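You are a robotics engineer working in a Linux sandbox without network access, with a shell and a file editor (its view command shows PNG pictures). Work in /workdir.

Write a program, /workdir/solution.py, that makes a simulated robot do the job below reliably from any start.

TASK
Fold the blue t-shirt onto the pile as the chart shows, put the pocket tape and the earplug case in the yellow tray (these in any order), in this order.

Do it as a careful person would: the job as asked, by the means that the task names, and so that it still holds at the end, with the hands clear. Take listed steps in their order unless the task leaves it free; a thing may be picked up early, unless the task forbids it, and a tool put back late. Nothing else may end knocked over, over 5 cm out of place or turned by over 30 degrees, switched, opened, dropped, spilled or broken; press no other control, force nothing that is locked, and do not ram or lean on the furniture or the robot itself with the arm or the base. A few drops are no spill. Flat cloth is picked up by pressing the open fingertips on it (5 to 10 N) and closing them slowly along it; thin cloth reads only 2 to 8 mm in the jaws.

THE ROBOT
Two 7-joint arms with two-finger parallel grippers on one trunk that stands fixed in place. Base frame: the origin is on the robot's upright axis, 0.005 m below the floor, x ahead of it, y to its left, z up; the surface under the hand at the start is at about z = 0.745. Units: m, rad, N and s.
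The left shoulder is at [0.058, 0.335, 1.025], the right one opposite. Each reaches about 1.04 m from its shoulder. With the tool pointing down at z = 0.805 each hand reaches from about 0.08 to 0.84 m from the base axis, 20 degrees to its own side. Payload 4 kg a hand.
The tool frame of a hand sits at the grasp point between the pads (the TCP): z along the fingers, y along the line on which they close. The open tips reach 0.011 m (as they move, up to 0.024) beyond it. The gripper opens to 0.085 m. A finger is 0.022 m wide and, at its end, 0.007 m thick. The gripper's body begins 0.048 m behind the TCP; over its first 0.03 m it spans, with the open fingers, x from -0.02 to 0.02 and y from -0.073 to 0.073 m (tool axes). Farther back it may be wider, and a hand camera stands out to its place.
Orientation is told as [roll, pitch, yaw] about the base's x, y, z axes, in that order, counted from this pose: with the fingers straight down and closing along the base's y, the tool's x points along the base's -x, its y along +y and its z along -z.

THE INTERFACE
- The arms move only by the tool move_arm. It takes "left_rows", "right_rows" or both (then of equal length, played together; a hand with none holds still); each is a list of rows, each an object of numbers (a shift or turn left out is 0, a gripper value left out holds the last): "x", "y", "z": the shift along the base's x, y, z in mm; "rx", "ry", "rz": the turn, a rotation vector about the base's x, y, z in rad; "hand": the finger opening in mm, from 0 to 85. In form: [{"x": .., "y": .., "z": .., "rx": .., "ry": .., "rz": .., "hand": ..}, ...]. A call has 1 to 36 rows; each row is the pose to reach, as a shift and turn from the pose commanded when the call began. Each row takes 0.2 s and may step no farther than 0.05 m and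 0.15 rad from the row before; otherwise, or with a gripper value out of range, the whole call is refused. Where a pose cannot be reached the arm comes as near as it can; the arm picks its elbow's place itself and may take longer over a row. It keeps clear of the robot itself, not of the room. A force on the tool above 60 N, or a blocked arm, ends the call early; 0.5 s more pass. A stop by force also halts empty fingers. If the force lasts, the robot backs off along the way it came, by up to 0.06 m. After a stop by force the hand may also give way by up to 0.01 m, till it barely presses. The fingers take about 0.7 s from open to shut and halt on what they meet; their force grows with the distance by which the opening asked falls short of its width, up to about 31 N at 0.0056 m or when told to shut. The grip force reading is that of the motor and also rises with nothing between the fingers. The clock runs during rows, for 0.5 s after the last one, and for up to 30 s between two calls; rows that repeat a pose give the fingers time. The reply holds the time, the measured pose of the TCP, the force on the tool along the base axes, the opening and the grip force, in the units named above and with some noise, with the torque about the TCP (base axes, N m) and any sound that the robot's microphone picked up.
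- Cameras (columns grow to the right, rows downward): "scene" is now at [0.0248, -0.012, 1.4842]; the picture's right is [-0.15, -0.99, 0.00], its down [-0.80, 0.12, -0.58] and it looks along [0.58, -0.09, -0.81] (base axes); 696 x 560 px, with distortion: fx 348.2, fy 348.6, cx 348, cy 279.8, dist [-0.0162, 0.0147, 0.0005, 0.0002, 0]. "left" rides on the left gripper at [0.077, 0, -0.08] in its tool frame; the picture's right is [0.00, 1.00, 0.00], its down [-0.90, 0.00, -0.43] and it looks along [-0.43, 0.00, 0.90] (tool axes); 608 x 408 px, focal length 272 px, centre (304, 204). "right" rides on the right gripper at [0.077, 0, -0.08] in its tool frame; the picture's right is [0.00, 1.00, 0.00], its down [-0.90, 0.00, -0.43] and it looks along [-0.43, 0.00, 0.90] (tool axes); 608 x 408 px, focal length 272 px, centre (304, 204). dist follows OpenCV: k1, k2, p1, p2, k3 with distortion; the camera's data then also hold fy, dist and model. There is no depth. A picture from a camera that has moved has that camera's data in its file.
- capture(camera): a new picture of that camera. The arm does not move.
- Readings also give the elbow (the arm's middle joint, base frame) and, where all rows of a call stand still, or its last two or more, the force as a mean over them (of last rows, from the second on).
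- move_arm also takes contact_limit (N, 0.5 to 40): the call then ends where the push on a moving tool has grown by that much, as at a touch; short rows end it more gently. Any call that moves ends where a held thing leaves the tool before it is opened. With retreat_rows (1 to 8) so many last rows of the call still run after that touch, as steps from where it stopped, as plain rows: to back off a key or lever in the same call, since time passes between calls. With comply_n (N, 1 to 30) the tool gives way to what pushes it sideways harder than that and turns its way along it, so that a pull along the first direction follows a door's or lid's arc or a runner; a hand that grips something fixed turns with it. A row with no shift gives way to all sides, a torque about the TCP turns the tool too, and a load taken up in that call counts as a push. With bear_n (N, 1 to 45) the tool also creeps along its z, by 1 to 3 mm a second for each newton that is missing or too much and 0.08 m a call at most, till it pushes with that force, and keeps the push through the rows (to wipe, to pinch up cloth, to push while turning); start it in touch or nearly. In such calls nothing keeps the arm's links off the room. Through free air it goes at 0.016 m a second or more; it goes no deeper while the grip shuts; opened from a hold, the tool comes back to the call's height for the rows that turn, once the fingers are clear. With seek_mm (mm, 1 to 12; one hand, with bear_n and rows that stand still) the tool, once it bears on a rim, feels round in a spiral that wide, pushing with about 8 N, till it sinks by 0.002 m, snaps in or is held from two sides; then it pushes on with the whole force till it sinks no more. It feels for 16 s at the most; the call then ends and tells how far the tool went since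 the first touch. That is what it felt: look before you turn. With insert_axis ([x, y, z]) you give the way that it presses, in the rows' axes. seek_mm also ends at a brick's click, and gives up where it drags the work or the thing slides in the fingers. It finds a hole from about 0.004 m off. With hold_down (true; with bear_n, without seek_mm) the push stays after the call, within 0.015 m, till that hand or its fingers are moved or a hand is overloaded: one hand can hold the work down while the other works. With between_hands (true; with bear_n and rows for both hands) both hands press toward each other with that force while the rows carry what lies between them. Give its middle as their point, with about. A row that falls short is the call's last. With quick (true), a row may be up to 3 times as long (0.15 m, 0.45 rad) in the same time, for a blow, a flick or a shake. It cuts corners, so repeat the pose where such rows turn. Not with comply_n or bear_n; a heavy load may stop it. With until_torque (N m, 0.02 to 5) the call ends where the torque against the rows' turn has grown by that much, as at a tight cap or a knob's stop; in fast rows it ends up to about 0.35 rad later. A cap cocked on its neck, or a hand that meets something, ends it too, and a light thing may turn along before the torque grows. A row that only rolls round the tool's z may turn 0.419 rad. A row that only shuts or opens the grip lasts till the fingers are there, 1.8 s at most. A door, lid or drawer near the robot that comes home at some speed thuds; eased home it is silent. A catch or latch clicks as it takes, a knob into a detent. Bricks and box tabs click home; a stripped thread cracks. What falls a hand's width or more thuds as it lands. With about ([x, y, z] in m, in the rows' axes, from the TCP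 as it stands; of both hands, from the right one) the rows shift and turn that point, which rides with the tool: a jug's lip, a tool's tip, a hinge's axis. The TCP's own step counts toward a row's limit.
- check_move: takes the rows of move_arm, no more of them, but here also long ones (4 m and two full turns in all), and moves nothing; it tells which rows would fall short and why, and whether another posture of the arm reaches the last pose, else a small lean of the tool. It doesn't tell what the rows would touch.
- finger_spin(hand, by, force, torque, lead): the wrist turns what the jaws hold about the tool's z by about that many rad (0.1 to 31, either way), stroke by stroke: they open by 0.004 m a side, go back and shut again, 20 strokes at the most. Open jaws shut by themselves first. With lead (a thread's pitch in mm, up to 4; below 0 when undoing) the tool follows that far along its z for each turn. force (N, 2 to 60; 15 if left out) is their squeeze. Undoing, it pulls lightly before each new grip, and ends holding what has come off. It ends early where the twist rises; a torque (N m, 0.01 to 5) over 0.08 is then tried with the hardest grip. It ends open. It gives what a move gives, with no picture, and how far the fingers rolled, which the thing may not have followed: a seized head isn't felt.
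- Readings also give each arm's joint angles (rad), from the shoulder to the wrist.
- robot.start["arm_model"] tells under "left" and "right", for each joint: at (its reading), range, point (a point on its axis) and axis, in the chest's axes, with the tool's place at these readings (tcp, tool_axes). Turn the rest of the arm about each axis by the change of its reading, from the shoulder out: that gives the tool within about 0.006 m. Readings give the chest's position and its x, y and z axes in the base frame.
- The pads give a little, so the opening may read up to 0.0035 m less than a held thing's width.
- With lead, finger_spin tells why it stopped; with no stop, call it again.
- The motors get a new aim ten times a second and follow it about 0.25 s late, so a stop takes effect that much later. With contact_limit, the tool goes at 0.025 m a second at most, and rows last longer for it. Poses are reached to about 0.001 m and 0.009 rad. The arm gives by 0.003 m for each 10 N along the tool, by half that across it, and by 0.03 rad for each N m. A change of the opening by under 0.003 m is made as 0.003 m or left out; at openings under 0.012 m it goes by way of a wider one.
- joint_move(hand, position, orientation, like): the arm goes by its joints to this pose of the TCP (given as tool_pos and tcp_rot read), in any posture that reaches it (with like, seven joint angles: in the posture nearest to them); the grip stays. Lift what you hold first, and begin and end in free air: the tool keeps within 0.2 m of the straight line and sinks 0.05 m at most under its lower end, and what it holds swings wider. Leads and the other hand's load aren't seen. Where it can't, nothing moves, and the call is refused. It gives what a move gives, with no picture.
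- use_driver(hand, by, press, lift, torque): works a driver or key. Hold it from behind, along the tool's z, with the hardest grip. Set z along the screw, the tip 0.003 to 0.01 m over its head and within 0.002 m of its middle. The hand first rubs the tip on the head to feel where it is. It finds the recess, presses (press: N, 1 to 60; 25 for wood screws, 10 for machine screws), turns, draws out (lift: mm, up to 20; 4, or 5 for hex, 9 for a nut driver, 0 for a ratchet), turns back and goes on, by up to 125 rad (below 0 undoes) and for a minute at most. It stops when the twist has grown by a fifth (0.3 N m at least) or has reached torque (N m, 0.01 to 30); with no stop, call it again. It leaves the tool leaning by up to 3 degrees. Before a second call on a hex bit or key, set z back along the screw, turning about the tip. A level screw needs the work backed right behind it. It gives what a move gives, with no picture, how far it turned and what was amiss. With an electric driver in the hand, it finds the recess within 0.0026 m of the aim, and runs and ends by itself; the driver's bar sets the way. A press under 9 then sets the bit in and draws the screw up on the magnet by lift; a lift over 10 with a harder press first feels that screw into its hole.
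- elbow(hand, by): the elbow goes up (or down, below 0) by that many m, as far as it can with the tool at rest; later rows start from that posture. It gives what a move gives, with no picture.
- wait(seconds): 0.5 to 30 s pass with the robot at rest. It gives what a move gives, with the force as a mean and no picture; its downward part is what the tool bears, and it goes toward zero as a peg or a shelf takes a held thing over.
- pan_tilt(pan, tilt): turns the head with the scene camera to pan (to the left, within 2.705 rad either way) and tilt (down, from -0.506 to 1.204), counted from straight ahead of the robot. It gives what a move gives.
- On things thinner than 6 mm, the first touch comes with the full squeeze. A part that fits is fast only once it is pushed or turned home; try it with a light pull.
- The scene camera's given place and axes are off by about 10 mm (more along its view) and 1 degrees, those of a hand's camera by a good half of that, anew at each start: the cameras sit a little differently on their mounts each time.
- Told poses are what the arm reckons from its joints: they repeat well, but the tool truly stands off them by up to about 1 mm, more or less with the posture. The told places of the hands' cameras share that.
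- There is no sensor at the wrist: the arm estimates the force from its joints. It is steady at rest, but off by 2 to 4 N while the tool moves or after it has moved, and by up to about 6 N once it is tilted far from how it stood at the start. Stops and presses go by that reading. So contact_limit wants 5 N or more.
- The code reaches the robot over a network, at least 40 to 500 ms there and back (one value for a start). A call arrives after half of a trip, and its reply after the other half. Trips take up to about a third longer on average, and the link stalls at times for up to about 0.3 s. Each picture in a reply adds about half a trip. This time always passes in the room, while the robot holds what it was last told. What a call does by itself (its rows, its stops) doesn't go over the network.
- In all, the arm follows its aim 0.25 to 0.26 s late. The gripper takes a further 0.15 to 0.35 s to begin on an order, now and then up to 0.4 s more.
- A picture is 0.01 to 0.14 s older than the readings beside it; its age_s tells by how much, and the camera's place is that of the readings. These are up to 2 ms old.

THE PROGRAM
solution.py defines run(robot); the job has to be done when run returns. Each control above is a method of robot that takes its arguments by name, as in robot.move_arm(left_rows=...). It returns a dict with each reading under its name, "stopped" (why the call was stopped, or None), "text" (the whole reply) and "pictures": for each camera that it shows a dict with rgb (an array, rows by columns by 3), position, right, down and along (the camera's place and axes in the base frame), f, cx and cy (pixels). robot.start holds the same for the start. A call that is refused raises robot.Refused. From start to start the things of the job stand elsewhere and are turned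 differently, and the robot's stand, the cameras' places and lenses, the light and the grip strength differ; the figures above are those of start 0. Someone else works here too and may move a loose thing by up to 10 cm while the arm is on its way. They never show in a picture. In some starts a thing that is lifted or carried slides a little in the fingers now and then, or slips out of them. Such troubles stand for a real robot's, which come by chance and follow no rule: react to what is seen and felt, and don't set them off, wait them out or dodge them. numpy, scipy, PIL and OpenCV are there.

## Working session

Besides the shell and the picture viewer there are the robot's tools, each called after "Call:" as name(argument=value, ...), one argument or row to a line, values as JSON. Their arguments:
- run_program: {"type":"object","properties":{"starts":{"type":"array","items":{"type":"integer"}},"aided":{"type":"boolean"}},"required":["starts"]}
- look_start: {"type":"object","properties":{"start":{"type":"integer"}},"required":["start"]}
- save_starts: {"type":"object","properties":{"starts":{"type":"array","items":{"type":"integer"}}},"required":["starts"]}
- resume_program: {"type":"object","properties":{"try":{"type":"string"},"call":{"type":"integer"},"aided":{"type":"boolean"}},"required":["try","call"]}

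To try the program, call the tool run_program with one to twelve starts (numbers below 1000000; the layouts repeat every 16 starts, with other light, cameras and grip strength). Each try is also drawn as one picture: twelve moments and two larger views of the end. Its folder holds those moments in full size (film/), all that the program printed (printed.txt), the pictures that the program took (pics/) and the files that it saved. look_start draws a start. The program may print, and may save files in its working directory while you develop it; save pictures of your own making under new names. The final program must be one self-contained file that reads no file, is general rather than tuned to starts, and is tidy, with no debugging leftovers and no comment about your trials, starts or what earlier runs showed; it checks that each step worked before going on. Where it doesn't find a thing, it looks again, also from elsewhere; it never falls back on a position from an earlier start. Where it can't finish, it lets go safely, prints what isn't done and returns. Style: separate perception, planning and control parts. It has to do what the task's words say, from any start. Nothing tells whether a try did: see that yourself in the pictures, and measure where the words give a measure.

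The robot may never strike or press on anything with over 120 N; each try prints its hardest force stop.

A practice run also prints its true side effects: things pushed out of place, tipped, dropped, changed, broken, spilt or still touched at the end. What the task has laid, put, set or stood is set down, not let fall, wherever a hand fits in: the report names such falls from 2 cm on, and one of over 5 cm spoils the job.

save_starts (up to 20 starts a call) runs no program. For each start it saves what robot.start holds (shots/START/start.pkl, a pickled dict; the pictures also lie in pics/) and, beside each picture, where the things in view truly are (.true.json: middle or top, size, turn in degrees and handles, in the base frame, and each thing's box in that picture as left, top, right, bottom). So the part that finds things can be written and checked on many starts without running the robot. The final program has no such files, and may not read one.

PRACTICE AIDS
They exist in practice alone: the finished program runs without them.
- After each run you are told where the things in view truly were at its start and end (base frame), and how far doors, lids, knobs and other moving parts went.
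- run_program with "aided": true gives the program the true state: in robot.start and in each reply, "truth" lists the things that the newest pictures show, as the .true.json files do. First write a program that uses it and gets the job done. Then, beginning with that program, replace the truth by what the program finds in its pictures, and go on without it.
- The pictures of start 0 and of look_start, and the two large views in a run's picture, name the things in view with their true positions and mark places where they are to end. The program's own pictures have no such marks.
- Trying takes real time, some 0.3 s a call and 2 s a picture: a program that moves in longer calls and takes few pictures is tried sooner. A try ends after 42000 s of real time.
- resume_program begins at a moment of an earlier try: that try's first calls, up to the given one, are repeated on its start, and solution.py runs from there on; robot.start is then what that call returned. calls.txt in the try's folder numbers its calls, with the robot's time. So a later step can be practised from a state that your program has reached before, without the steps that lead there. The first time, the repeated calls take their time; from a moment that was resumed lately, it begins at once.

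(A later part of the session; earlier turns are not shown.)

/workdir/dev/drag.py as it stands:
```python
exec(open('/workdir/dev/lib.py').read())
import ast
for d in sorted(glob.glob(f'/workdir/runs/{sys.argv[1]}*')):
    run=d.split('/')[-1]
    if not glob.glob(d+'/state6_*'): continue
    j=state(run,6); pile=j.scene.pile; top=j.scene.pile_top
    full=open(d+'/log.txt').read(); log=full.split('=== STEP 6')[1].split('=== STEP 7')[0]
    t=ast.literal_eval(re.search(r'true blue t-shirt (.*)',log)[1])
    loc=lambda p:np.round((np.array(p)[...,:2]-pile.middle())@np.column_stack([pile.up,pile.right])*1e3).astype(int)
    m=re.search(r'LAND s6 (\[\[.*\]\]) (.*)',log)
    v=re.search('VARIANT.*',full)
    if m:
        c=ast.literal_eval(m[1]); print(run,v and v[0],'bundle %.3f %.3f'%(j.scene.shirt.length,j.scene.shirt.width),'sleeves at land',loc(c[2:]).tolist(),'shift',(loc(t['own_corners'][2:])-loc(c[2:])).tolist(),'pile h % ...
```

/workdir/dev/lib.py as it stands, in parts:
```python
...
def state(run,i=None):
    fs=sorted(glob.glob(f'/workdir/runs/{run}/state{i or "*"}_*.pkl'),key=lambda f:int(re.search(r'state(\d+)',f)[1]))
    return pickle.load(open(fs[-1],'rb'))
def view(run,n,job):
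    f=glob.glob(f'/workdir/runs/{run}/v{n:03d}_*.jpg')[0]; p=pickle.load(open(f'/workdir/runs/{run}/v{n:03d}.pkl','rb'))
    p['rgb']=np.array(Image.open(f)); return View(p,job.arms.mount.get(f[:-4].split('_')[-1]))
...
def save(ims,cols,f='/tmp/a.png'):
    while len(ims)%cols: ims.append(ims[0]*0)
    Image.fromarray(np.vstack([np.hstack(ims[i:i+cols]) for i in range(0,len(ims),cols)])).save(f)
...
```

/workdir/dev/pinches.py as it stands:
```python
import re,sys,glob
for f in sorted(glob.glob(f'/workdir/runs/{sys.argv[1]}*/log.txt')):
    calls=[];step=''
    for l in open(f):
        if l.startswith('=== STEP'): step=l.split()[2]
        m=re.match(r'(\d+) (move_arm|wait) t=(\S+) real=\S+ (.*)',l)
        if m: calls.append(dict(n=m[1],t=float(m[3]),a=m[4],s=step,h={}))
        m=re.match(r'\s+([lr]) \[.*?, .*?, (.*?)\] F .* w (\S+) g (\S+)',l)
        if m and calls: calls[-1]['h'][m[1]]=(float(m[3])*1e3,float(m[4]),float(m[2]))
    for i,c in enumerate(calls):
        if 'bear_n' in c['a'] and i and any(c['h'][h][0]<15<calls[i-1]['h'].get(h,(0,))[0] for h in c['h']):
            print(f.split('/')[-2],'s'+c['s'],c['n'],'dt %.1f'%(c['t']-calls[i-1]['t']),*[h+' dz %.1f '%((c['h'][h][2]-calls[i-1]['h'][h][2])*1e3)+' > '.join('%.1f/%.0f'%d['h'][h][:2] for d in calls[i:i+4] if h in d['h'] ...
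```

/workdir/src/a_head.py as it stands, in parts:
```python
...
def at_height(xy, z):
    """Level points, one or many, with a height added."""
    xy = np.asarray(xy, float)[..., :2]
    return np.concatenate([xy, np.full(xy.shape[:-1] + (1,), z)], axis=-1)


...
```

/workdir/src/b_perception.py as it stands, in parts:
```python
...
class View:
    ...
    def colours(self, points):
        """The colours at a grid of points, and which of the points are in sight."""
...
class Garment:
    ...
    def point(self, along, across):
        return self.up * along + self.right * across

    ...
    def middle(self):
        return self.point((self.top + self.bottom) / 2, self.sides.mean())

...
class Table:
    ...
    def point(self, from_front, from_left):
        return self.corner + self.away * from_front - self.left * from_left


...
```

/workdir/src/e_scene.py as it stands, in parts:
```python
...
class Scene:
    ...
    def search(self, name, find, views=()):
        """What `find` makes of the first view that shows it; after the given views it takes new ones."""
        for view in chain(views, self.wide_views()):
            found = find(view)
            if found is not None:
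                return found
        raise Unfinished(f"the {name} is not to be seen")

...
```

Call:
run_program(
  starts=[48,49,51,52,53,55,56,58,59,60,61,62],
  aided=true,
)

```text
start 48: the program ran to its end; ended at 507 s after 280 calls; force stops 0; side effects: none; picture: runs/025_start48/film.png
truly, at the start (base frame, m): blue t-shirt middle [0.732, -0.196, 0.747], its own corners (two of the hem, then the upper outer ends) [[0.981, -0.563, 0.747], [0.484, -0.563, 0.747], [0.37, -0.014, 0.747], [1.094, -0.013, 0.746]], the middle of its top edge [0.732, 0.118, 0.747], 100% lying open; pocket tape middle [0.387, 0.184, 0.758], turned -173.0 degrees; yellow tray top [0.537, 0.229, 0.749], turned -90.0 degrees; earplug case middle [0.394, 0.355, 0.755], turned 70.0 degrees; yellow tray middle [0.537, 0.229, 0.76], turned -90.0 degrees
truly, at the end (base frame, m): blue t-shirt middle [0.552, -0.762, 0.796], its own corners (two of the hem, then the upper outer ends) [[0.693, -0.687, 0.799], [0.678, -0.865, 0.798], [0.555, -0.701, 0.805], [0.589, -0.825, 0.796]], the middle of its top edge [0.727, -0.751, 0.786], 27% lying open; pocket tape middle [0.502, 0.23, 0.762], turned -180.0 degrees; yellow tray top [0.537, 0.229, 0.749], turned -90.0 degrees; earplug case middle [0.573, 0.231, 0.759], turned 0.0 degrees; folded t-shirt middle [0.574, -0.754, 0.774], turned -85.0 degrees; folded t-shirt middle [0.59, -0.752, 0.754], turned -87.0 degrees
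real 5177

start 49: the program ran to its end; ended at 653 s after 282 calls; force stops 0; side effects: none; picture: runs/025_start49/film.png
truly, at the start (base frame, m): blue t-shirt middle [0.723, -0.247, 0.745], its own corners (two of the hem, then the upper outer ends) [[0.937, -0.636, 0.745], [0.442, -0.59, 0.745], [0.379, -0.033, 0.744], [1.1, -0.099, 0.744]], the middle of its top edge [0.751, 0.065, 0.745], 100% lying open; pocket tape middle [0.423, 0.203, 0.756], turned -82.0 degrees; yellow tray top [0.567, 0.193, 0.747], turned -95.0 degrees; earplug case middle [0.41, 0.288, 0.753], turned -131.0 degrees; yellow tray middle [0.567, 0.193, 0.758], turned -95.0 degrees
truly, at the end (base frame, m): blue t-shirt middle [0.511, -0.768, 0.794], its own corners (two of the hem, then the upper outer ends) [[0.672, -0.763, 0.798], [0.614, -0.854, 0.794], [0.56, -0.702, 0.796], [0.516, -0.837, 0.792]], the middle of its top edge [0.681, -0.8, 0.784], 27% lying open; pocket tape middle [0.535, 0.193, 0.76], turned -9.0 degrees; yellow tray top [0.567, 0.192, 0.747], turned -95.0 degrees; earplug case middle [0.602, 0.186, 0.757], turned 175.0 degrees; folded t-shirt middle [0.534, -0.774, 0.772], turned -102.0 degrees; folded t-shirt middle [0.548, -0.788, 0.752], turned -103.0 degrees
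real 6093

start 51: the program ran to its end; ended at 492 s after 278 calls; force stops 0; side effects: none; picture: runs/025_start51/film.png
truly, at the start (base frame, m): blue t-shirt middle [0.739, -0.257, 0.748], its own corners (two of the hem, then the upper outer ends) [[0.997, -0.617, 0.747], [0.5, -0.63, 0.747], [0.372, -0.084, 0.747], [1.096, -0.065, 0.747]], the middle of its top edge [0.731, 0.056, 0.747], 100% lying open; pocket tape middle [0.382, 0.165, 0.759], turned -97.0 degrees; yellow tray top [0.533, 0.163, 0.75], turned -89.0 degrees; earplug case middle [0.39, 0.321, 0.756], turned 120.0 degrees; yellow tray middle [0.533, 0.163, 0.761], turned -89.0 degrees
truly, at the end (base frame, m): blue t-shirt middle [0.546, -0.843, 0.797], its own corners (two of the hem, then the upper outer ends) [[0.689, -0.775, 0.802], [0.659, -0.886, 0.794], [0.553, -0.775, 0.805], [0.579, -0.895, 0.796]], the middle of its top edge [0.723, -0.829, 0.786], 27% lying open; pocket tape middle [0.503, 0.16, 0.763], turned 2.0 degrees; yellow tray top [0.534, 0.163, 0.75], turned -88.0 degrees; earplug case middle [0.57, 0.164, 0.76], turned -178.0 degrees
real 4813

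start 52: the program ran to its end; ended at 489 s after 278 calls; force stops 0; side effects: none; picture: runs/025_start52/film.png
truly, at the start (base frame, m): blue t-shirt middle [0.759, -0.153, 0.741], its own corners (two of the hem, then the upper outer ends) [[1.018, -0.513, 0.741], [0.521, -0.527, 0.741], [0.392, 0.019, 0.741], [1.116, 0.04, 0.741]], the middle of its top edge [0.75, 0.16, 0.741], 100% lying open; pocket tape middle [0.455, 0.119, 0.752], turned -89.0 degrees; yellow tray top [0.552, 0.266, 0.743], turned -88.0 degrees; earplug case middle [0.497, 0.417, 0.749], turned -22.0 degrees; yellow tray middle [0.552, 0.266, 0.754], turned -88.0 degrees
truly, at the end (base frame, m): blue t-shirt middle [0.559, -0.704, 0.79], its own corners (two of the hem, then the upper outer ends) [[0.699, -0.603, 0.788], [0.666, -0.813, 0.795], [0.582, -0.634, 0.796], [0.581, -0.76, 0.791]], the middle of its top edge [0.735, -0.708, 0.781], 26% lying open; pocket tape middle [0.519, 0.267, 0.756], turned 92.0 degrees; yellow tray top [0.552, 0.267, 0.743], turned -88.0 degrees; earplug case middle [0.587, 0.268, 0.753], turned 2.0 degrees; folded t-shirt middle [0.584, -0.696, 0.769], turned -88.0 degrees; folded t-shirt middle [0.601, -0.701, 0.748], turned -90.0 degrees; yellow tray middle [0.552, 0.267, 0.754], turned -88.0 degrees
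real 4928

start 53: the program ran to its end; ended at 661 s after 277 calls; force stops 0; side effects: none; picture: runs/025_start53/film.png
truly, at the start (base frame, m): blue t-shirt middle [0.683, -0.281, 0.741], its own corners (two of the hem, then the upper outer ends) [[0.932, -0.647, 0.74], [0.435, -0.649, 0.74], [0.32, -0.1, 0.74], [1.044, -0.097, 0.74]], the middle of its top edge [0.682, 0.032, 0.74], 100% lying open; pocket tape middle [0.359, 0.125, 0.752], turned -89.0 degrees; yellow tray top [0.486, 0.143, 0.743], turned -90.0 degrees; earplug case middle [0.395, 0.287, 0.749], turned -93.0 degrees; yellow tray middle [0.486, 0.143, 0.754], turned -90.0 degrees
truly, at the end (base frame, m): blue t-shirt middle [0.486, -0.859, 0.79], its own corners (two of the hem, then the upper outer ends) [[0.632, -0.787, 0.796], [0.615, -0.913, 0.793], [0.494, -0.79, 0.792], [0.515, -0.905, 0.792]], the middle of its top edge [0.656, -0.838, 0.785], 27% lying open; pocket tape middle [0.455, 0.143, 0.756], turned 1.0 degrees; yellow tray top [0.486, 0.143, 0.743], turned -90.0 degrees; earplug case middle [0.521, 0.144, 0.753], turned 1.0 degrees
real 6087

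start 55: the program ran to its end; ended at 549 s after 286 calls; force stops 0; side effects: none; picture: runs/025_start55/film.png
truly, at the start (base frame, m): blue t-shirt middle [0.683, -0.25, 0.75], its own corners (two of the hem, then the upper outer ends) [[0.912, -0.63, 0.749], [0.415, -0.604, 0.749], [0.331, -0.049, 0.749], [1.054, -0.087, 0.749]], the middle of its top edge [0.699, 0.063, 0.749], 100% lying open; pocket tape middle [0.365, 0.161, 0.761], turned 124.0 degrees; yellow tray top [0.51, 0.185, 0.752], turned -93.0 degrees; earplug case middle [0.355, 0.285, 0.758], turned 135.0 degrees; yellow tray middle [0.51, 0.185, 0.763], turned -93.0 degrees
truly, at the end (base frame, m): blue t-shirt middle [0.464, -0.829, 0.798], its own corners (two of the hem, then the upper outer ends) [[0.615, -0.784, 0.801], [0.594, -0.902, 0.8], [0.471, -0.759, 0.8], [0.508, -0.898, 0.798]], the middle of its top edge [0.641, -0.805, 0.788], 27% lying open; pocket tape middle [0.476, 0.184, 0.765], turned 175.0 degrees; yellow tray top [0.51, 0.183, 0.752], turned -93.0 degrees; earplug case middle [0.544, 0.182, 0.762], turned 178.0 degrees; folded t-shirt middle [0.492, -0.824, 0.777], turned -84.0 degrees; folded t-shirt middle [0.507, -0.819, 0.757], turned -85.0 degrees
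real 5068

start 56: the program ran to its end; ended at 607 s after 296 calls; force stops 0; side effects: none; picture: runs/025_start56/film.png
truly, at the start (base frame, m): blue t-shirt middle [0.668, -0.274, 0.743], its own corners (two of the hem, then the upper outer ends) [[0.882, -0.663, 0.743], [0.387, -0.618, 0.743], [0.324, -0.06, 0.742], [1.045, -0.126, 0.742]], the middle of its top edge [0.696, 0.037, 0.743], 100% lying open; pocket tape middle [0.405, 0.045, 0.754], turned -56.0 degrees; yellow tray top [0.512, 0.166, 0.745], turned -95.0 degrees; earplug case middle [0.422, 0.3, 0.751], turned -6.0 degrees; yellow tray middle [0.512, 0.166, 0.756], turned -95.0 degrees
truly, at the end (base frame, m): blue t-shirt middle [0.489, -0.823, 0.791], its own corners (two of the hem, then the upper outer ends) [[0.641, -0.771, 0.793], [0.635, -0.854, 0.79], [0.518, -0.752, 0.801], [0.523, -0.885, 0.79]], the middle of its top edge [0.667, -0.816, 0.782], 28% lying open; pocket tape middle [0.478, 0.172, 0.758], turned 173.0 degrees; yellow tray top [0.511, 0.167, 0.745], turned -96.0 degrees; earplug case middle [0.545, 0.164, 0.755], turned 173.0 degrees; folded t-shirt middle [0.512, -0.814, 0.77], turned -88.0 degrees; folded t-shirt middle [0.529, -0.81, 0.75], turned -90.0 degrees
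real 5622

start 58: the program ran to its end; ended at 502 s after 274 calls; force stops 0; side effects: none; picture: runs/025_start58/film.png
truly, at the start (base frame, m): blue t-shirt middle [0.769, -0.189, 0.742], its own corners (two of the hem, then the upper outer ends) [[1.022, -0.554, 0.742], [0.524, -0.559, 0.742], [0.406, -0.011, 0.741], [1.13, -0.003, 0.741]], the middle of its top edge [0.766, 0.124, 0.742], 100% lying open; pocket tape middle [0.483, 0.115, 0.753], turned -98.0 degrees; yellow tray top [0.57, 0.234, 0.744], turned -89.0 degrees; earplug case middle [0.405, 0.309, 0.75], turned -103.0 degrees; yellow tray middle [0.57, 0.234, 0.755], turned -89.0 degrees
truly, at the end (base frame, m): blue t-shirt middle [0.608, -0.739, 0.791], its own corners (two of the hem, then the upper outer ends) [[0.764, -0.665, 0.791], [0.695, -0.855, 0.794], [0.642, -0.684, 0.796], [0.604, -0.792, 0.789]], the middle of its top edge [0.782, -0.769, 0.781], 27% lying open; pocket tape middle [0.541, 0.233, 0.757], turned 1.0 degrees; yellow tray top [0.574, 0.233, 0.744], turned -89.0 degrees; earplug case middle [0.607, 0.235, 0.754], turned -179.0 degrees; folded t-shirt middle [0.63, -0.739, 0.769], turned -100.0 degrees
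real 4670

start 59: the program ran to its end; ended at 650 s after 280 calls; force stops 0; side effects: none; picture: runs/025_start59/film.png
truly, at the start (base frame, m): blue t-shirt middle [0.726, -0.307, 0.745], its own corners (two of the hem, then the upper outer ends) [[0.956, -0.686, 0.744], [0.459, -0.662, 0.744], [0.373, -0.107, 0.744], [1.097, -0.143, 0.744]], the middle of its top edge [0.742, 0.006, 0.744], 100% lying open; pocket tape middle [0.385, 0.092, 0.756], turned -77.0 degrees; yellow tray top [0.552, 0.127, 0.747], turned -93.0 degrees; earplug case middle [0.43, 0.203, 0.753], turned 146.0 degrees; yellow tray middle [0.552, 0.127, 0.758], turned -93.0 degrees
truly, at the end (base frame, m): blue t-shirt middle [0.501, -0.847, 0.793], its own corners (two of the hem, then the upper outer ends) [[0.664, -0.823, 0.792], [0.581, -0.968, 0.797], [0.529, -0.787, 0.802], [0.526, -0.925, 0.801]], the middle of its top edge [0.672, -0.875, 0.784], 28% lying open; pocket tape middle [0.52, 0.129, 0.76], turned -3.0 degrees; yellow tray top [0.553, 0.127, 0.747], turned -93.0 degrees; earplug case middle [0.586, 0.125, 0.757], turned -3.0 degrees
real 5686

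start 60: the program ran to its end; ended at 483 s after 273 calls; force stops 0; side effects: none; picture: runs/025_start60/film.png
truly, at the start (base frame, m): blue t-shirt middle [0.762, -0.294, 0.751], its own corners (two of the hem, then the upper outer ends) [[0.992, -0.673, 0.751], [0.495, -0.649, 0.751], [0.41, -0.094, 0.75], [1.133, -0.13, 0.75]], the middle of its top edge [0.778, 0.019, 0.751], 100% lying open; pocket tape middle [0.456, 0.038, 0.762], turned -86.0 degrees; yellow tray top [0.589, 0.14, 0.753], turned -93.0 degrees; earplug case middle [0.491, 0.26, 0.759], turned -162.0 degrees; yellow tray middle [0.589, 0.14, 0.764], turned -93.0 degrees
truly, at the end (base frame, m): blue t-shirt middle [0.55, -0.836, 0.799], its own corners (two of the hem, then the upper outer ends) [[0.703, -0.795, 0.797], [0.689, -0.892, 0.798], [0.577, -0.753, 0.803], [0.598, -0.919, 0.804]], the middle of its top edge [0.725, -0.82, 0.79], 27% lying open; pocket tape middle [0.558, 0.145, 0.766], turned -6.0 degrees; yellow tray top [0.588, 0.141, 0.753], turned -94.0 degrees; earplug case middle [0.622, 0.139, 0.763], turned 175.0 degrees
real 5034

start 61: the program ran to its end; ended at 677 s after 304 calls; force stops 0; side effects: none; picture: runs/025_start61/film.png
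truly, at the start (base frame, m): blue t-shirt middle [0.714, -0.199, 0.741], its own corners (two of the hem, then the upper outer ends) [[0.962, -0.567, 0.74], [0.465, -0.566, 0.74], [0.352, -0.016, 0.74], [1.076, -0.017, 0.74]], the middle of its top edge [0.714, 0.114, 0.74], 100% lying open; pocket tape middle [0.372, 0.381, 0.751], turned -125.0 degrees; yellow tray top [0.519, 0.226, 0.742], turned -90.0 degrees; earplug case middle [0.449, 0.094, 0.748], turned 162.0 degrees; yellow tray middle [0.519, 0.226, 0.753], turned -90.0 degrees
truly, at the end (base frame, m): blue t-shirt middle [0.551, -0.772, 0.789], its own corners (two of the hem, then the upper outer ends) [[0.704, -0.786, 0.796], [0.637, -0.892, 0.791], [0.589, -0.712, 0.791], [0.559, -0.853, 0.787]], the middle of its top edge [0.718, -0.829, 0.783], 27% lying open; pocket tape middle [0.487, 0.225, 0.755], turned 180.0 degrees; yellow tray top [0.519, 0.225, 0.742], turned -90.0 degrees; earplug case middle [0.556, 0.224, 0.752], turned -180.0 degrees; folded t-shirt middle [0.57, -0.781, 0.768], turned -106.0 degrees; folded t-shirt middle [0.582, -0.784, 0.748], turned -108.0 degrees
real 5643

start 62: the program ran to its end; ended at 504 s after 279 calls; force stops 0; side effects: none; picture: runs/025_start62/film.png
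truly, at the start (base frame, m): blue t-shirt middle [0.776, -0.238, 0.752], its own corners (two of the hem, then the upper outer ends) [[1.011, -0.614, 0.751], [0.513, -0.596, 0.751], [0.421, -0.042, 0.751], [1.144, -0.069, 0.751]], the middle of its top edge [0.787, 0.075, 0.751], 100% lying open; pocket tape middle [0.438, 0.088, 0.762], turned -77.0 degrees; yellow tray top [0.596, 0.194, 0.753], turned -92.0 degrees; earplug case middle [0.429, 0.166, 0.759], turned -120.0 degrees; yellow tray middle [0.596, 0.194, 0.764], turned -92.0 degrees
truly, at the end (base frame, m): blue t-shirt middle [0.551, -0.794, 0.801], its own corners (two of the hem, then the upper outer ends) [[0.709, -0.751, 0.797], [0.661, -0.894, 0.803], [0.582, -0.715, 0.802], [0.571, -0.861, 0.798]], the middle of its top edge [0.727, -0.797, 0.794], 27% lying open; pocket tape middle [0.563, 0.195, 0.766], turned -3.0 degrees; yellow tray top [0.597, 0.193, 0.753], turned -92.0 degrees; earplug case middle [0.629, 0.192, 0.763], turned 179.0 degrees; folded t-shirt middle [0.576, -0.795, 0.779], turned -89.0 degrees
real 4716
```

```bash
cd /workdir; cp -r src old/src_v6; python3 dev/stack.py 025 | cut -c1-260; python3 dev/drag.py 025; for d in runs/025_*; do echo $d $(grep -E "^TOP" $d/log.txt); done
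```

```text
025_start48 pile 0.350 0.269 stack 0.344 0.275 corners [[141, -137], [-170, -134], [-167, 142], [145, 132]] hem [[128, -60], [99, 116]] neck [157, 6] top 37 true pile [[4, -2], [4, -2]]
025_start49 pile 0.353 0.272 stack 0.356 0.276 corners [[-166, -135], [-172, 134], [148, 117], [157, -119]] hem [[136, -38], [98, 63]] neck [153, -3] top 37 true pile [[3, 2], [3, 2]]
025_start51 pile 0.353 0.271 stack 0.353 0.285 corners [[153, -116], [-168, -131], [-169, 141], [155, 126]] hem [[130, -42], [84, 62]] neck [156, 15] top 39 true pile [[-1, 2], [-1, 2]]
025_start52 pile 0.350 0.268 stack 0.345 0.278 corners [[-167, -140], [-179, 136], [146, 136], [144, -126]] hem [[119, -90], [81, 119]] neck [152, 15] top 36 true pile [[1, 1], [1, 1]]
025_start53 pile 0.353 0.271 stack 0.351 0.282 corners [[139, -137], [-170, -133], [-167, 144], [153, 116]] hem [[137, -41], [100, 80]] neck [151, 14] top 42 true pile [[0, -4], [0, -4]]
025_start55 pile 0.352 0.271 stack 0.356 0.271 corners [[156, -119], [-171, -131], [-177, 133], [156, 111]] hem [[135, -26], [100, 88]] neck [157, -2] top 42 true pile [[6, 0], [6, 0]]
025_start56 pile 0.352 0.270 stack 0.358 0.279 corners [[129, -132], [-173, -140], [-184, 134], [145, 129]] hem [[129, -43], [121, 39]] neck [153, 2] top 37 true pile [[-2, -2], [-2, -2]]
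025_start58 pile 0.349 0.268 stack 0.353 0.272 corners [[-167, -139], [-177, 135], [132, 140], [153, -115]] hem [[119, -101], [87, 99]] neck [156, -2] top 41 true pile [[3, -1], [3, -1]]
025_start59 pile 0.349 0.269 stack 0.352 0.282 corners [[-171, -136], [-175, 136], [146, 119], [152, -127]] hem [[134, -54], [81, 105]] neck [151, -4] top 37 true pile [[5, -1], [5, -1]]
025_start60 pile 0.349 0.269 stack 0.358 0.275 corners [[153, -124], [-177, -144], [-182, 120], [133, 124]] hem [[131, -33], [107, 62]] neck [150, -7] top 38 true pile [[7, 1], [7, 1]]
025_start61 pile 0.352 0.271 stack 0.349 0.281 corners [[-161, -152], [-179, 124], [146, 114], [147, -136]] hem [[132, -34], [97, 86]] neck [157, 4] top 38 true pile [[3, -1], [3, -1]]
025_start62 pile 0.350 0.269 stack 0.349 0.278 corners [[140, -143], [-172, -142], [-169, 135], [149, 110]] hem [[136, -44], [87, 99]] neck [154, 2] top 39 true pile [[3, 0], [3, 0]]
025_start48 VARIANT 0.024 bundle 0.366 0.277 sleeves at land [[-9, -58], [14, 70]] shift [[-1, 1], [0, 0]] pile h 38.7 top 37
025_start49 VARIANT 0.024 bundle 0.360 0.273 sleeves at land [[14, -75], [-2, 66]] shift [[-1, 0], [0, 0]] pile h 36.8 top 37
025_start51 VARIANT 0.0195 bundle 0.360 0.284 sleeves at land [[-5, -61], [5, 59]] shift [[-1, 0], [0, 0]] pile h 38.1 top 39
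025_start52 VARIANT 0.0195 bundle 0.366 0.279 sleeves at land [[1, -63], [-6, 64]] shift [[0, 1], [2, 1]] pile h 38.4 top 36
025_start53 VARIANT 0.0195 bundle 0.370 0.282 sleeves at land [[2, -61], [2, 55]] shift [[-1, 0], [-1, 0]] pile h 38.6 top 42
025_start55 VARIANT 0.0195 bundle 0.365 0.271 sleeves at land [[-6, -68], [15, 75]] shift [[0, 0], [0, -1]] pile h 37.5 top 42
025_start56 VARIANT 0.024 bundle 0.373 0.286 sleeves at land [[6, -65], [7, 68]] shift [[0, 0], [0, 0]] pile h 38.4 top 37
025_start58 VARIANT 0.024 bundle 0.369 0.271 sleeves at land [[4, -61], [-15, 54]] shift [[-2, 0], [0, 0]] pile h 38.5 top 41
025_start59 VARIANT 0.024 bundle 0.366 0.279 sleeves at land [[-6, -62], [19, 74]] shift [[-1, 0], [-1, 0]] pile h 38.1 top 37
025_start60 VARIANT 0.024 bundle 0.370 0.275 sleeves at land [[10, -87], [15, 78]] shift [[-1, 0], [0, 0]] pile h 36.9 top 38
025_start61 VARIANT 0.024 bundle 0.366 0.280 sleeves at land [[0, -72], [11, 71]] shift [[0, 0], [0, 0]] pile h 36.9 top 38
025_start62 VARIANT 0.024 bundle 0.363 0.276 sleeves at land [[11, -81], [-2, 65]] shift [[-1, 1], [0, 0]] pile h 37.9 top 39
runs/025_start48 TOP1 37 TOP2 38
runs/025_start49 TOP1 37 TOP2 37
runs/025_start51 TOP1 39 TOP2 39
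runs/025_start52 TOP1 36 TOP2 36
runs/025_start53 TOP1 42 TOP2 39
runs/025_start55 TOP1 42 TOP2 42
runs/025_start56 TOP1 37 TOP2 37
runs/025_start58 TOP1 41 TOP2 38
runs/025_start59 TOP1 37 TOP2 37
runs/025_start60 TOP1 38 TOP2 37
runs/025_start61 TOP1 38 TOP2 35
runs/025_start62 TOP1 39 TOP2 38
```

View /tmp/a.png

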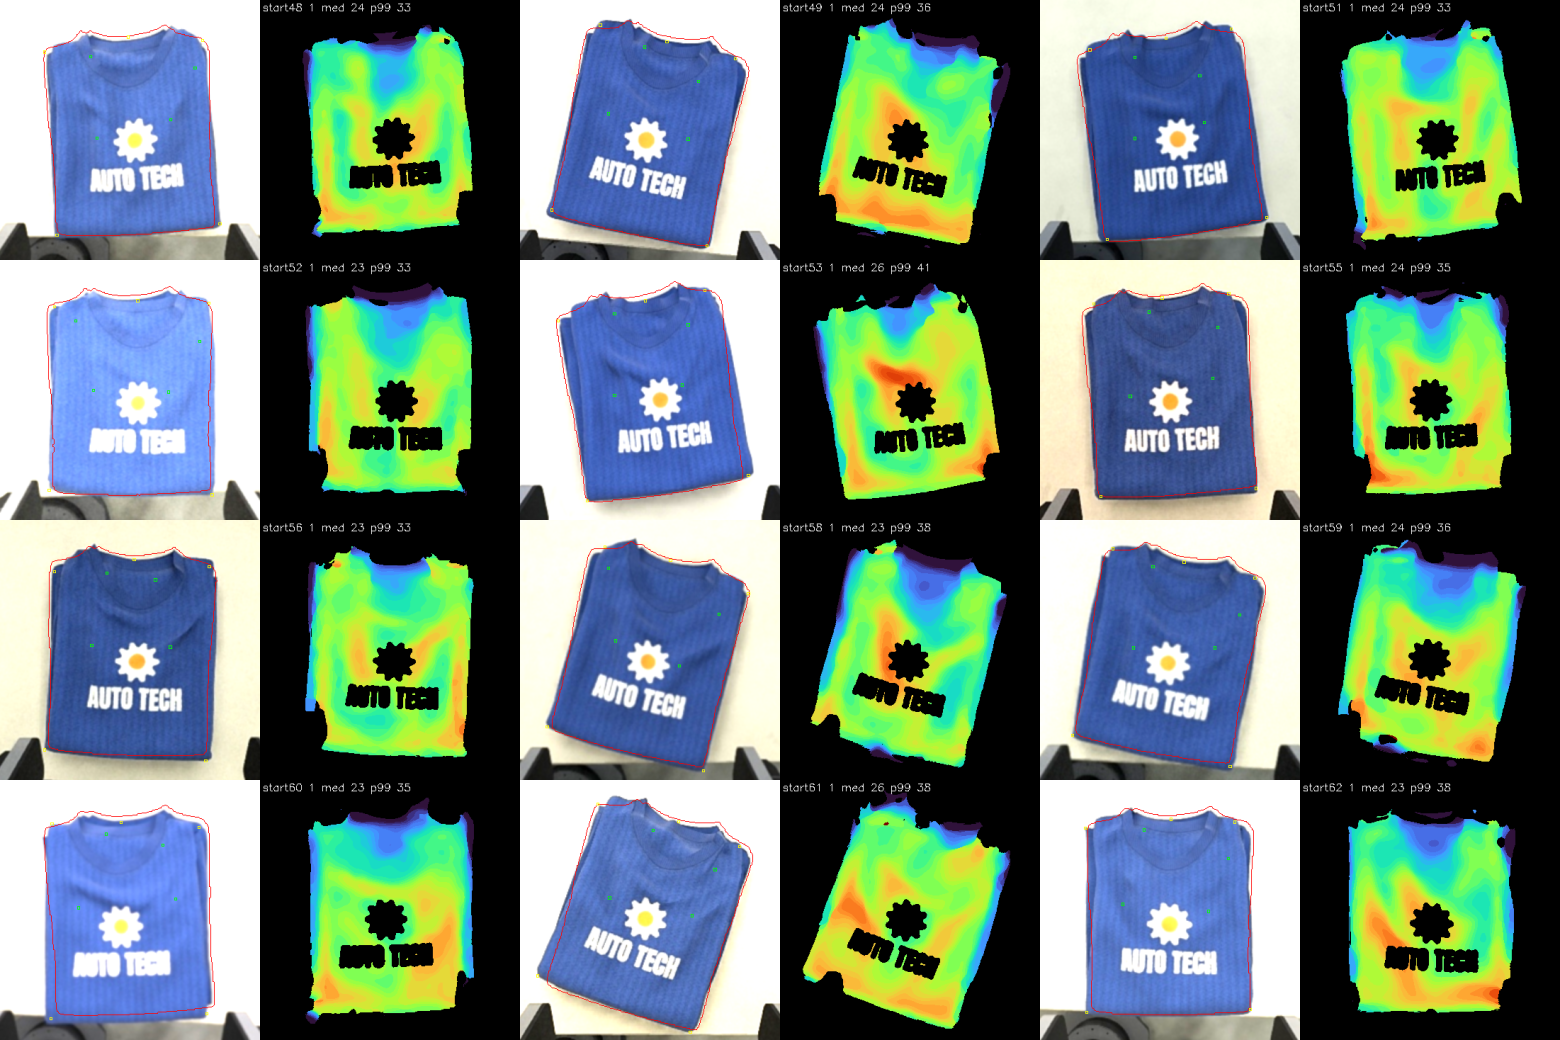

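```bash
cd /workdir && grep -E "true (blue|folded)" runs/025_start52/log.txt | sed -n '1,3p;$p' | cut -c1-900; grep -E "true (blue|folded)" runs/025_start52/log.txt | tail -3 | cut -c1-900; grep -E "true " runs/025_start52/log.txt | awk '{print $2,$3,$4}' | sort | uniq -c; cat dev/geo.py; python3 dev/pinches.py 025 | grep s6
```

```text
  true blue t-shirt {'centre': [0.759, -0.153, 0.741], 'corners': [[1.126, 0.031, 0.741], [0.382, 0.01, 0.741], [0.521, -0.527, 0.741], [1.018, -0.513, 0.741]], 'top_z': 0.746, 'own_corners': [[1.018, -0.513, 0.741], [0.521, -0.527, 0.741], [0.392, 0.019, 0.741], [1.116, 0.04, 0.741]], 'lies_open': 1.0, 'neck': [0.75, 0.16, 0.741]}
  true folded t-shirtTrue {'centre': [0.583, -0.704, 0.769], 'size': [0.286, 0.372, 0.02], 'yaw': -89.0, 'tilt': 0, 'foot_top_z': [0.759, 0.778]}
  true folded t-shirtFalse {'centre': [0.601, -0.712, 0.748], 'size': [0.286, 0.372, 0.02], 'yaw': -91.0, 'tilt': 0, 'foot_top_z': [0.736, 0.761]}
  true folded t-shirtFalse {'centre': [0.601, -0.701, 0.748], 'size': [0.286, 0.372, 0.02], 'yaw': -90.0, 'tilt': 0, 'foot_top_z': [0.736, 0.761]}
  true blue t-shirt {'centre': [0.559, -0.704, 0.79], 'corners': [[0.413, -0.561, 0.783], [0.407, -0.836, 0.794], [0.732, -0.829, 0.787], [0.724, -0.567, 0.788]], 'top_z': 0.814, 'own_corners': [[0.699, -0.603, 0.788], [0.666, -0.813, 0.795], [0.582, -0.634, 0.796], [0.581, -0.76, 0.791]], 'lies_open': 0.26, 'neck': [0.735, -0.708, 0.781]}
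  true folded t-shirtTrue {'centre': [0.584, -0.696, 0.769], 'size': [0.286, 0.372, 0.02], 'yaw': -88.0, 'tilt': 0, 'foot_top_z': [0.759, 0.778]}
  true folded t-shirtFalse {'centre': [0.601, -0.701, 0.748], 'size': [0.286, 0.372, 0.02], 'yaw': -90.0, 'tilt': 0, 'foot_top_z': [0.736, 0.761]}
     11 blue t-shirt {'centre':
     11 earplug case {'centre':
     11 folded t-shirtFalse {'centre':
     11 folded t-shirtTrue {'centre':
     11 folding chart {'centre':
     11 pocket tape {'centre':
     11 yellow tray {'centre':
"""geo.py RUN: true hem corners, neck and seen edges after each fold, in the shirt's frame, counted from the true neck"""
exec(open('/workdir/dev/lib.py').read())
import ast
for i in map(int,sys.argv[2]):
  print('after step',i)
  for d in sorted(glob.glob(f'/workdir/runs/{sys.argv[1]}*')):
    run=d.split('/')[-1]
    if not glob.glob(d+f'/state{i+1}_*'): continue
    s=state(run,i+1).scene.shirt
    log=open(d+'/log.txt').read().split(f'=== STEP {i}')[1].split(f'=== STEP {i+1}')[0]
    t=ast.literal_eval(re.search(r'true blue t-shirt (.*)',log)[1]); n=np.array(t['neck'][:2])
    loc=lambda p:np.round((np.array(p)[...,:2]-n)@np.column_stack([s.up,s.right])*1e3).astype(int).tolist()
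    sd=lambda a,b:np.round((s.sides_between(a,b)-n@s.right)*1e3).astype(int).tolist()
    print(' ',run[9:],'dir %.1f'%np.degrees(bearing(s.up)),'L %.3f'%s.length,'own',loc(t['own_corners']),'sides hem',sd(s.bottom+.02,s.bottom+.08),'mid',sd(s.bottom+s.length*.45,s.bottom+s.length*.55),'top',sd(s.top-.12,s.top-.07),'neck seen %.0f'%((s.neck()-n@s.right)*1e3))
025_start48 s6 170 dt 3.6 l dz 13.8 8.5/34 > 8.5/33 > 8.0/32 > 8.0/32 | r dz 14.9 8.8/39 > 8.5/36 > 8.0/35 > 7.5/34 |
025_start49 s6 170 dt 4.7 l dz 14.8 8.8/44 > 8.1/44 > 8.1/44 > 8.1/43 | r dz 16.6 8.1/44 > 8.1/42 > 7.5/41 > 7.5/40 |
025_start51 s6 169 dt 3.9 l dz 11.9 11.2/19 > 9.9/17 > 9.9/16 > 9.6/16 | r dz 13.6 10.9/19 > 9.2/15 > 8.9/15 > 8.3/14 |
025_start52 s6 170 dt 3.9 l dz 13.7 9.7/21 > 8.6/19 > 8.6/19 > 8.3/18 | r dz 14.8 10.1/21 > 9.4/18 > 8.6/18 > 8.3/17 |
025_start53 s6 168 dt 4.1 l dz 13.4 8.8/37 > 8.4/34 > 8.4/34 > 8.0/33 | r dz 14.4 9.6/35 > 8.8/32 > 8.8/31 > 8.0/30 |
025_start55 s6 173 dt 4.1 l dz 13.3 9.9/30 > 9.6/28 > 9.1/26 > 8.8/26 | r dz 15.0 9.6/30 > 8.8/28 > 8.3/27 > 8.1/24 |
025_start56 s6 185 dt 4.2 l dz 13.0 9.7/29 > 9.2/28 > 9.2/28 > 8.8/26 | r dz 14.8 8.4/31 > 7.9/30 > 7.7/29 > 7.3/28 |
025_start58 s6 167 dt 4.2 l dz 16.0 9.6/33 > 8.9/30 > 7.9/28 > 7.7/26 | r dz 14.7 9.1/34 > 8.4/32 > 8.4/31 > 7.9/30 |
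025_start59 s6 168 dt 3.9 l dz 14.4 10.8/29 > 9.9/26 > 9.6/25 > 9.3/24 | r dz 15.1 9.3/26 > 8.4/23 > 8.1/22 > 7.5/21 |
025_start60 s6 166 dt 4.1 l dz 13.8 9.0/28 > 7.4/25 > 7.4/25 > 7.4/25 | r dz 12.8 10.1/26 > 9.4/24 > 9.4/23 > 9.0/22 |
025_start61 s6 181 dt 4.3 l dz 13.3 10.8/23 > 9.6/20 > 9.6/20 > 9.2/20 | r dz 14.1 9.6/24 > 8.5/22 > 8.1/21 > 7.5/20 |
025_start62 s6 165 dt 4.4 l dz 12.3 12.1/19 > 10.5/16 > 10.1/16 > 9.7/15 | r dz 14.9 10.5/19 > 9.4/17 > 9.4/17 > 8.6/15 |
```

View /workdir/runs/025_start52/film.png

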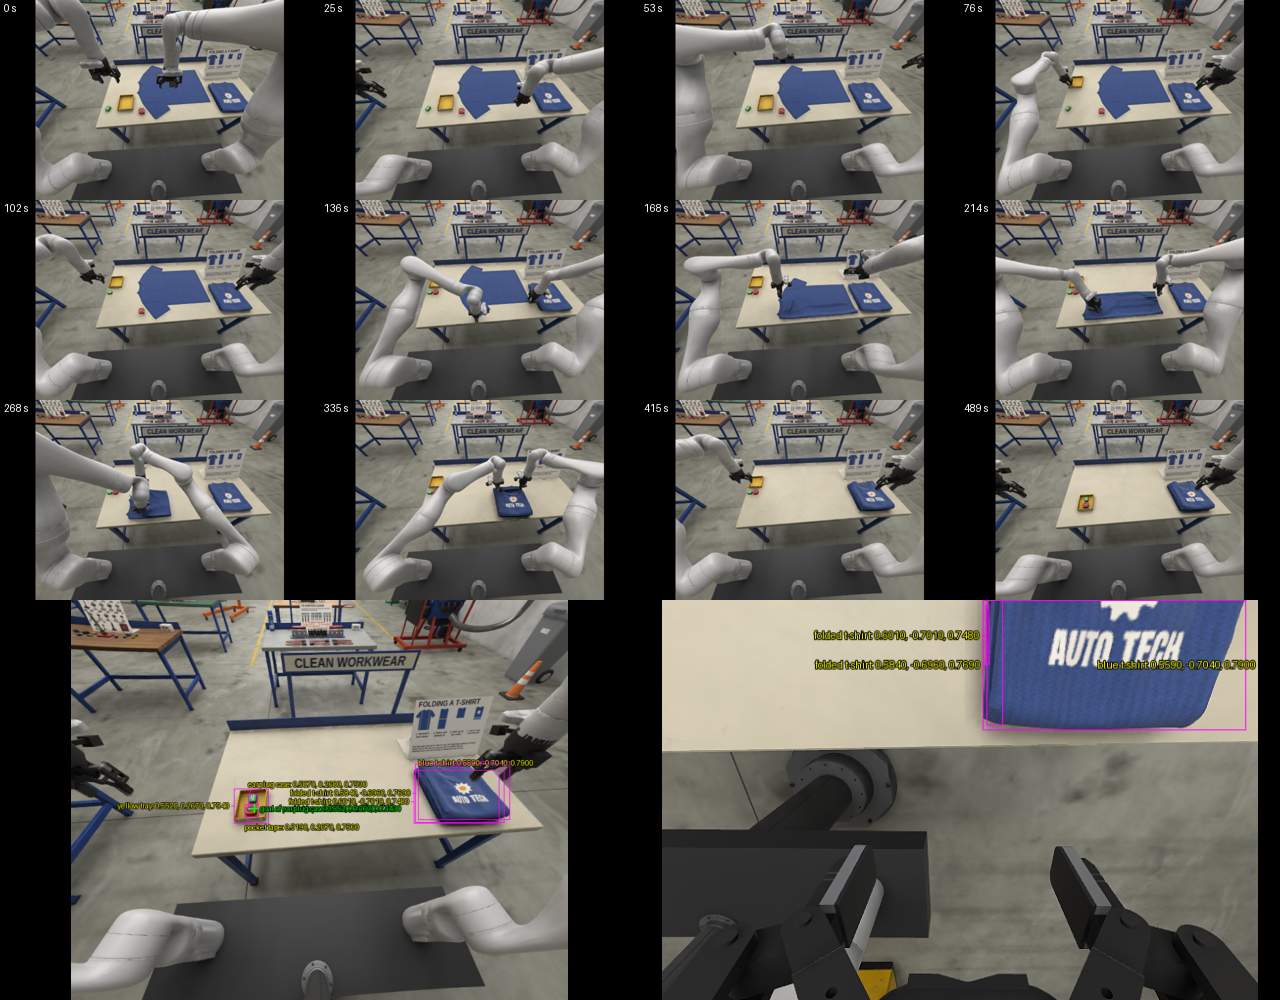

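```bash
cd /workdir && python3 dev/geo.py 025 034 | cut -c1-230; cat > /tmp/t.py <<'E'
exec(open('/workdir/dev/lib.py').read())
import ast
ims=[]
def pview(v,pile,z,cell=0.001):
    al,ac=np.meshgrid(np.arange(0.21,-0.21,-cell),np.arange(-0.17,0.17,cell),indexing='ij')
    im=np.clip((v.colours(at_height(pile.middle()+pile.point(al[...,None],ac[...,None]),z))[0]-15)*1.7,0,255).astype(np.uint8).copy()
    px=lambda a,c:(int(round((c+0.17)/cell)),int(round((0.21-a)/cell)))
    cv2.rectangle(im,px(0.186,-0.143),px(-0.186,0.143),(255,0,255),1); cv2.rectangle(im,px(0.175,-0.134),px(-0.175,0.134),(255,0,0),1)
    return im,px
for s in (52,56,59,62):
    run=f'025_start{s}'; d='/workdir/runs/'+run; j=state(run,6); pile=j.scene.pile; top=j.scene.pile_top
    g=lambda tag,i:view(run,int(sorted(glob.glob(d+f'/v*_{tag}_right.jpg'))[i].split('/v')[-1][:3]),j)
    ims.append(pview(g('s5',-1),pile,top-0.008)[0]); im,px=pview(g('s6',-1),pile,top+0.014)
    log=open(d+'/log.txt').read().split('=== STEP 6')[1]; t=ast.literal_eval(re.search(r'true blue t-shirt (.*)',log)[1])
    for p in t['corners']+[t['neck']]:
        q=np.array(p[:2])-pile.middle(); cv2.circle(im,px(q@pile.up,q@pile.right),2,(255,255,0),-1)
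    ims.append(im)
save(ims,4)
E
python3 /tmp/t.py
```

```text
after step 0
  48 dir 90.2 L 0.699 own [[-682, 246], [-680, -251], [-131, -363], [-132, 361]] sides hem [-249, 239] mid [-250, 240] top [-281, 285] neck seen 3
  49 dir 84.7 L 0.690 own [[-681, 250], [-681, -247], [-132, -361], [-131, 363]] sides hem [-247, 245] mid [-248, 246] top [-288, 277] neck seen -3
  51 dir 91.3 L 0.693 own [[-679, 251], [-681, -246], [-132, -362], [-129, 362]] sides hem [-242, 250] mid [-242, 252] top [-280, 292] neck seen 4
  52 dir 91.6 L 0.693 own [[-680, 249], [-680, -248], [-131, -362], [-130, 362]] sides hem [-245, 247] mid [-243, 247] top [-286, 284] neck seen 1
  53 dir 90.1 L 0.700 own [[-679, 249], [-681, -248], [-131, -362], [-130, 362]] sides hem [-245, 247] mid [-246, 247] top [-284, 288] neck seen 1
  55 dir 86.7 L 0.696 own [[-680, 252], [-682, -246], [-133, -361], [-130, 363]] sides hem [-246, 243] mid [-246, 245] top [-282, 281] neck seen -1
  56 dir 84.9 L 0.702 own [[-681, 247], [-680, -250], [-130, -362], [-131, 362]] sides hem [-245, 248] mid [-249, 248] top [-285, 279] neck seen 1
  58 dir 90.7 L 0.695 own [[-681, 248], [-680, -250], [-131, -362], [-131, 362]] sides hem [-248, 242] mid [-247, 242] top [-286, 280] neck seen -1
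  59 dir 87.1 L 0.695 own [[-680, 249], [-682, -249], [-132, -363], [-131, 362]] sides hem [-248, 242] mid [-248, 242] top [-287, 280] neck seen -2
  60 dir 87.1 L 0.699 own [[-680, 249], [-682, -249], [-132, -362], [-131, 362]] sides hem [-249, 239] mid [-250, 239] top [-285, 277] neck seen -3
  61 dir 89.7 L 0.694 own [[-680, 251], [-681, -246], [-132, -361], [-129, 363]] sides hem [-245, 245] mid [-244, 246] top [-281, 287] neck seen 2
  62 dir 88.0 L 0.695 own [[-681, 248], [-680, -250], [-130, -362], [-131, 362]] sides hem [-248, 243] mid [-248, 243] top [-289, 275] neck seen -2
after step 3
  48 dir 89.7 L 0.692 own [[-666, 33], [-669, -16], [-127, 86], [-140, -72]] sides hem [-128, 131] mid [-129, 142] top [-127, 137] neck seen 4
  49 dir 82.7 L 0.680 own [[-673, 28], [-668, -34], [-132, 74], [-145, -83]] sides hem [-134, 127] mid [-134, 131] top [-137, 125] neck seen -3
  51 dir 89.5 L 0.684 own [[-664, 47], [-663, -17], [-126, 87], [-140, -60]] sides hem [-123, 139] mid [-123, 155] top [-124, 147] neck seen 4
  52 dir 91.9 L 0.684 own [[-670, 43], [-662, -13], [-124, 86], [-137, -70]] sides hem [-126, 131] mid [-128, 141] top [-129, 137] neck seen 2
  53 dir 89.2 L 0.691 own [[-668, 32], [-665, -24], [-126, 81], [-134, -73]] sides hem [-128, 133] mid [-129, 140] top [-130, 138] neck seen 3
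  55 dir 84.6 L 0.685 own [[-664, 29], [-666, -28], [-131, 82], [-135, -87]] sides hem [-128, 128] mid [-128, 137] top [-130, 128] neck seen -1
  56 dir 84.5 L 0.690 own [[-671, 50], [-664, -17], [-121, 87], [-138, -65]] sides hem [-124, 139] mid [-123, 141] top [-131, 138] neck seen 1
  58 dir 90.1 L 0.688 own [[-670, 21], [-661, -20], [-127, 78], [-138, -81]] sides hem [-132, 120] mid [-136, 130] top [-133, 127] neck seen -0
  59 dir 86.7 L 0.689 own [[-677, 34], [-670, -30], [-128, 76], [-131, -91]] sides hem [-134, 127] mid [-136, 126] top [-135, 126] neck seen -2
  60 dir 85.4 L 0.689 own [[-669, 20], [-666, -37], [-126, 76], [-137, -93]] sides hem [-138, 122] mid [-133, 126] top [-135, 121] neck seen -2
  61 dir 89.7 L 0.685 own [[-668, 28], [-668, -34], [-130, 79], [-135, -78]] sides hem [-131, 127] mid [-133, 135] top [-130, 130] neck seen 1
  62 dir 88.0 L 0.689 own [[-675, 46], [-671, -28], [-129, 82], [-143, -85]] sides hem [-133, 131] mid [-135, 128] top [-133, 123] neck seen -3
after step 4
  48 dir 90.8 L 0.366 own [[-51, 70], [-73, -113], [-125, 82], [-134, -74]] sides hem [-135, 146] mid [-131, 145] top [-126, 142] neck seen 3
  49 dir 83.2 L 0.360 own [[-44, 36], [-73, -70], [-131, 70], [-129, -89]] sides hem [-143, 134] mid [-142, 130] top [-140, 130] neck seen -3
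  51 dir 90.8 L 0.360 own [[-45, 66], [-76, -53], [-126, 83], [-133, -64]] sides hem [-127, 157] mid [-128, 157] top [-124, 150] neck seen 4
  52 dir 92.9 L 0.366 own [[-54, 107], [-79, -109], [-124, 85], [-135, -71]] sides hem [-130, 152] mid [-127, 146] top [-127, 141] neck seen 3
  53 dir 90.7 L 0.370 own [[-46, 54], [-69, -79], [-124, 81], [-133, -71]] sides hem [-127, 157] mid [-126, 153] top [-124, 156] neck seen 3
  55 dir 85.7 L 0.365 own [[-44, 34], [-69, -90], [-131, 78], [-130, -89]] sides hem [-134, 137] mid [-133, 138] top [-128, 134] neck seen 0
  56 dir 86.6 L 0.373 own [[-46, 57], [-51, -39], [-122, 80], [-131, -70]] sides hem [-136, 153] mid [-130, 142] top [-136, 139] neck seen 1
  58 dir 92.3 L 0.369 own [[-61, 104], [-82, -102], [-127, 76], [-132, -84]] sides hem [-143, 133] mid [-137, 130] top [-138, 124] neck seen 0
  59 dir 88.1 L 0.366 own [[-46, 49], [-83, -108], [-127, 74], [-128, -93]] sides hem [-142, 138] mid [-141, 138] top [-142, 137] neck seen -1
  60 dir 88.6 L 0.370 own [[-46, 40], [-55, -82], [-127, 69], [-128, -101]] sides hem [-153, 120] mid [-154, 122] top [-151, 120] neck seen -2
  61 dir 90.7 L 0.366 own [[-48, 41], [-72, -93], [-129, 73], [-128, -84]] sides hem [-142, 138] mid [-142, 138] top [-133, 135] neck seen 1
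  62 dir 89.6 L 0.363 own [[-44, 47], [-78, -104], [-128, 79], [-135, -87]] sides hem [-139, 143] mid [-140, 136] top [-134, 136] neck seen -2
```

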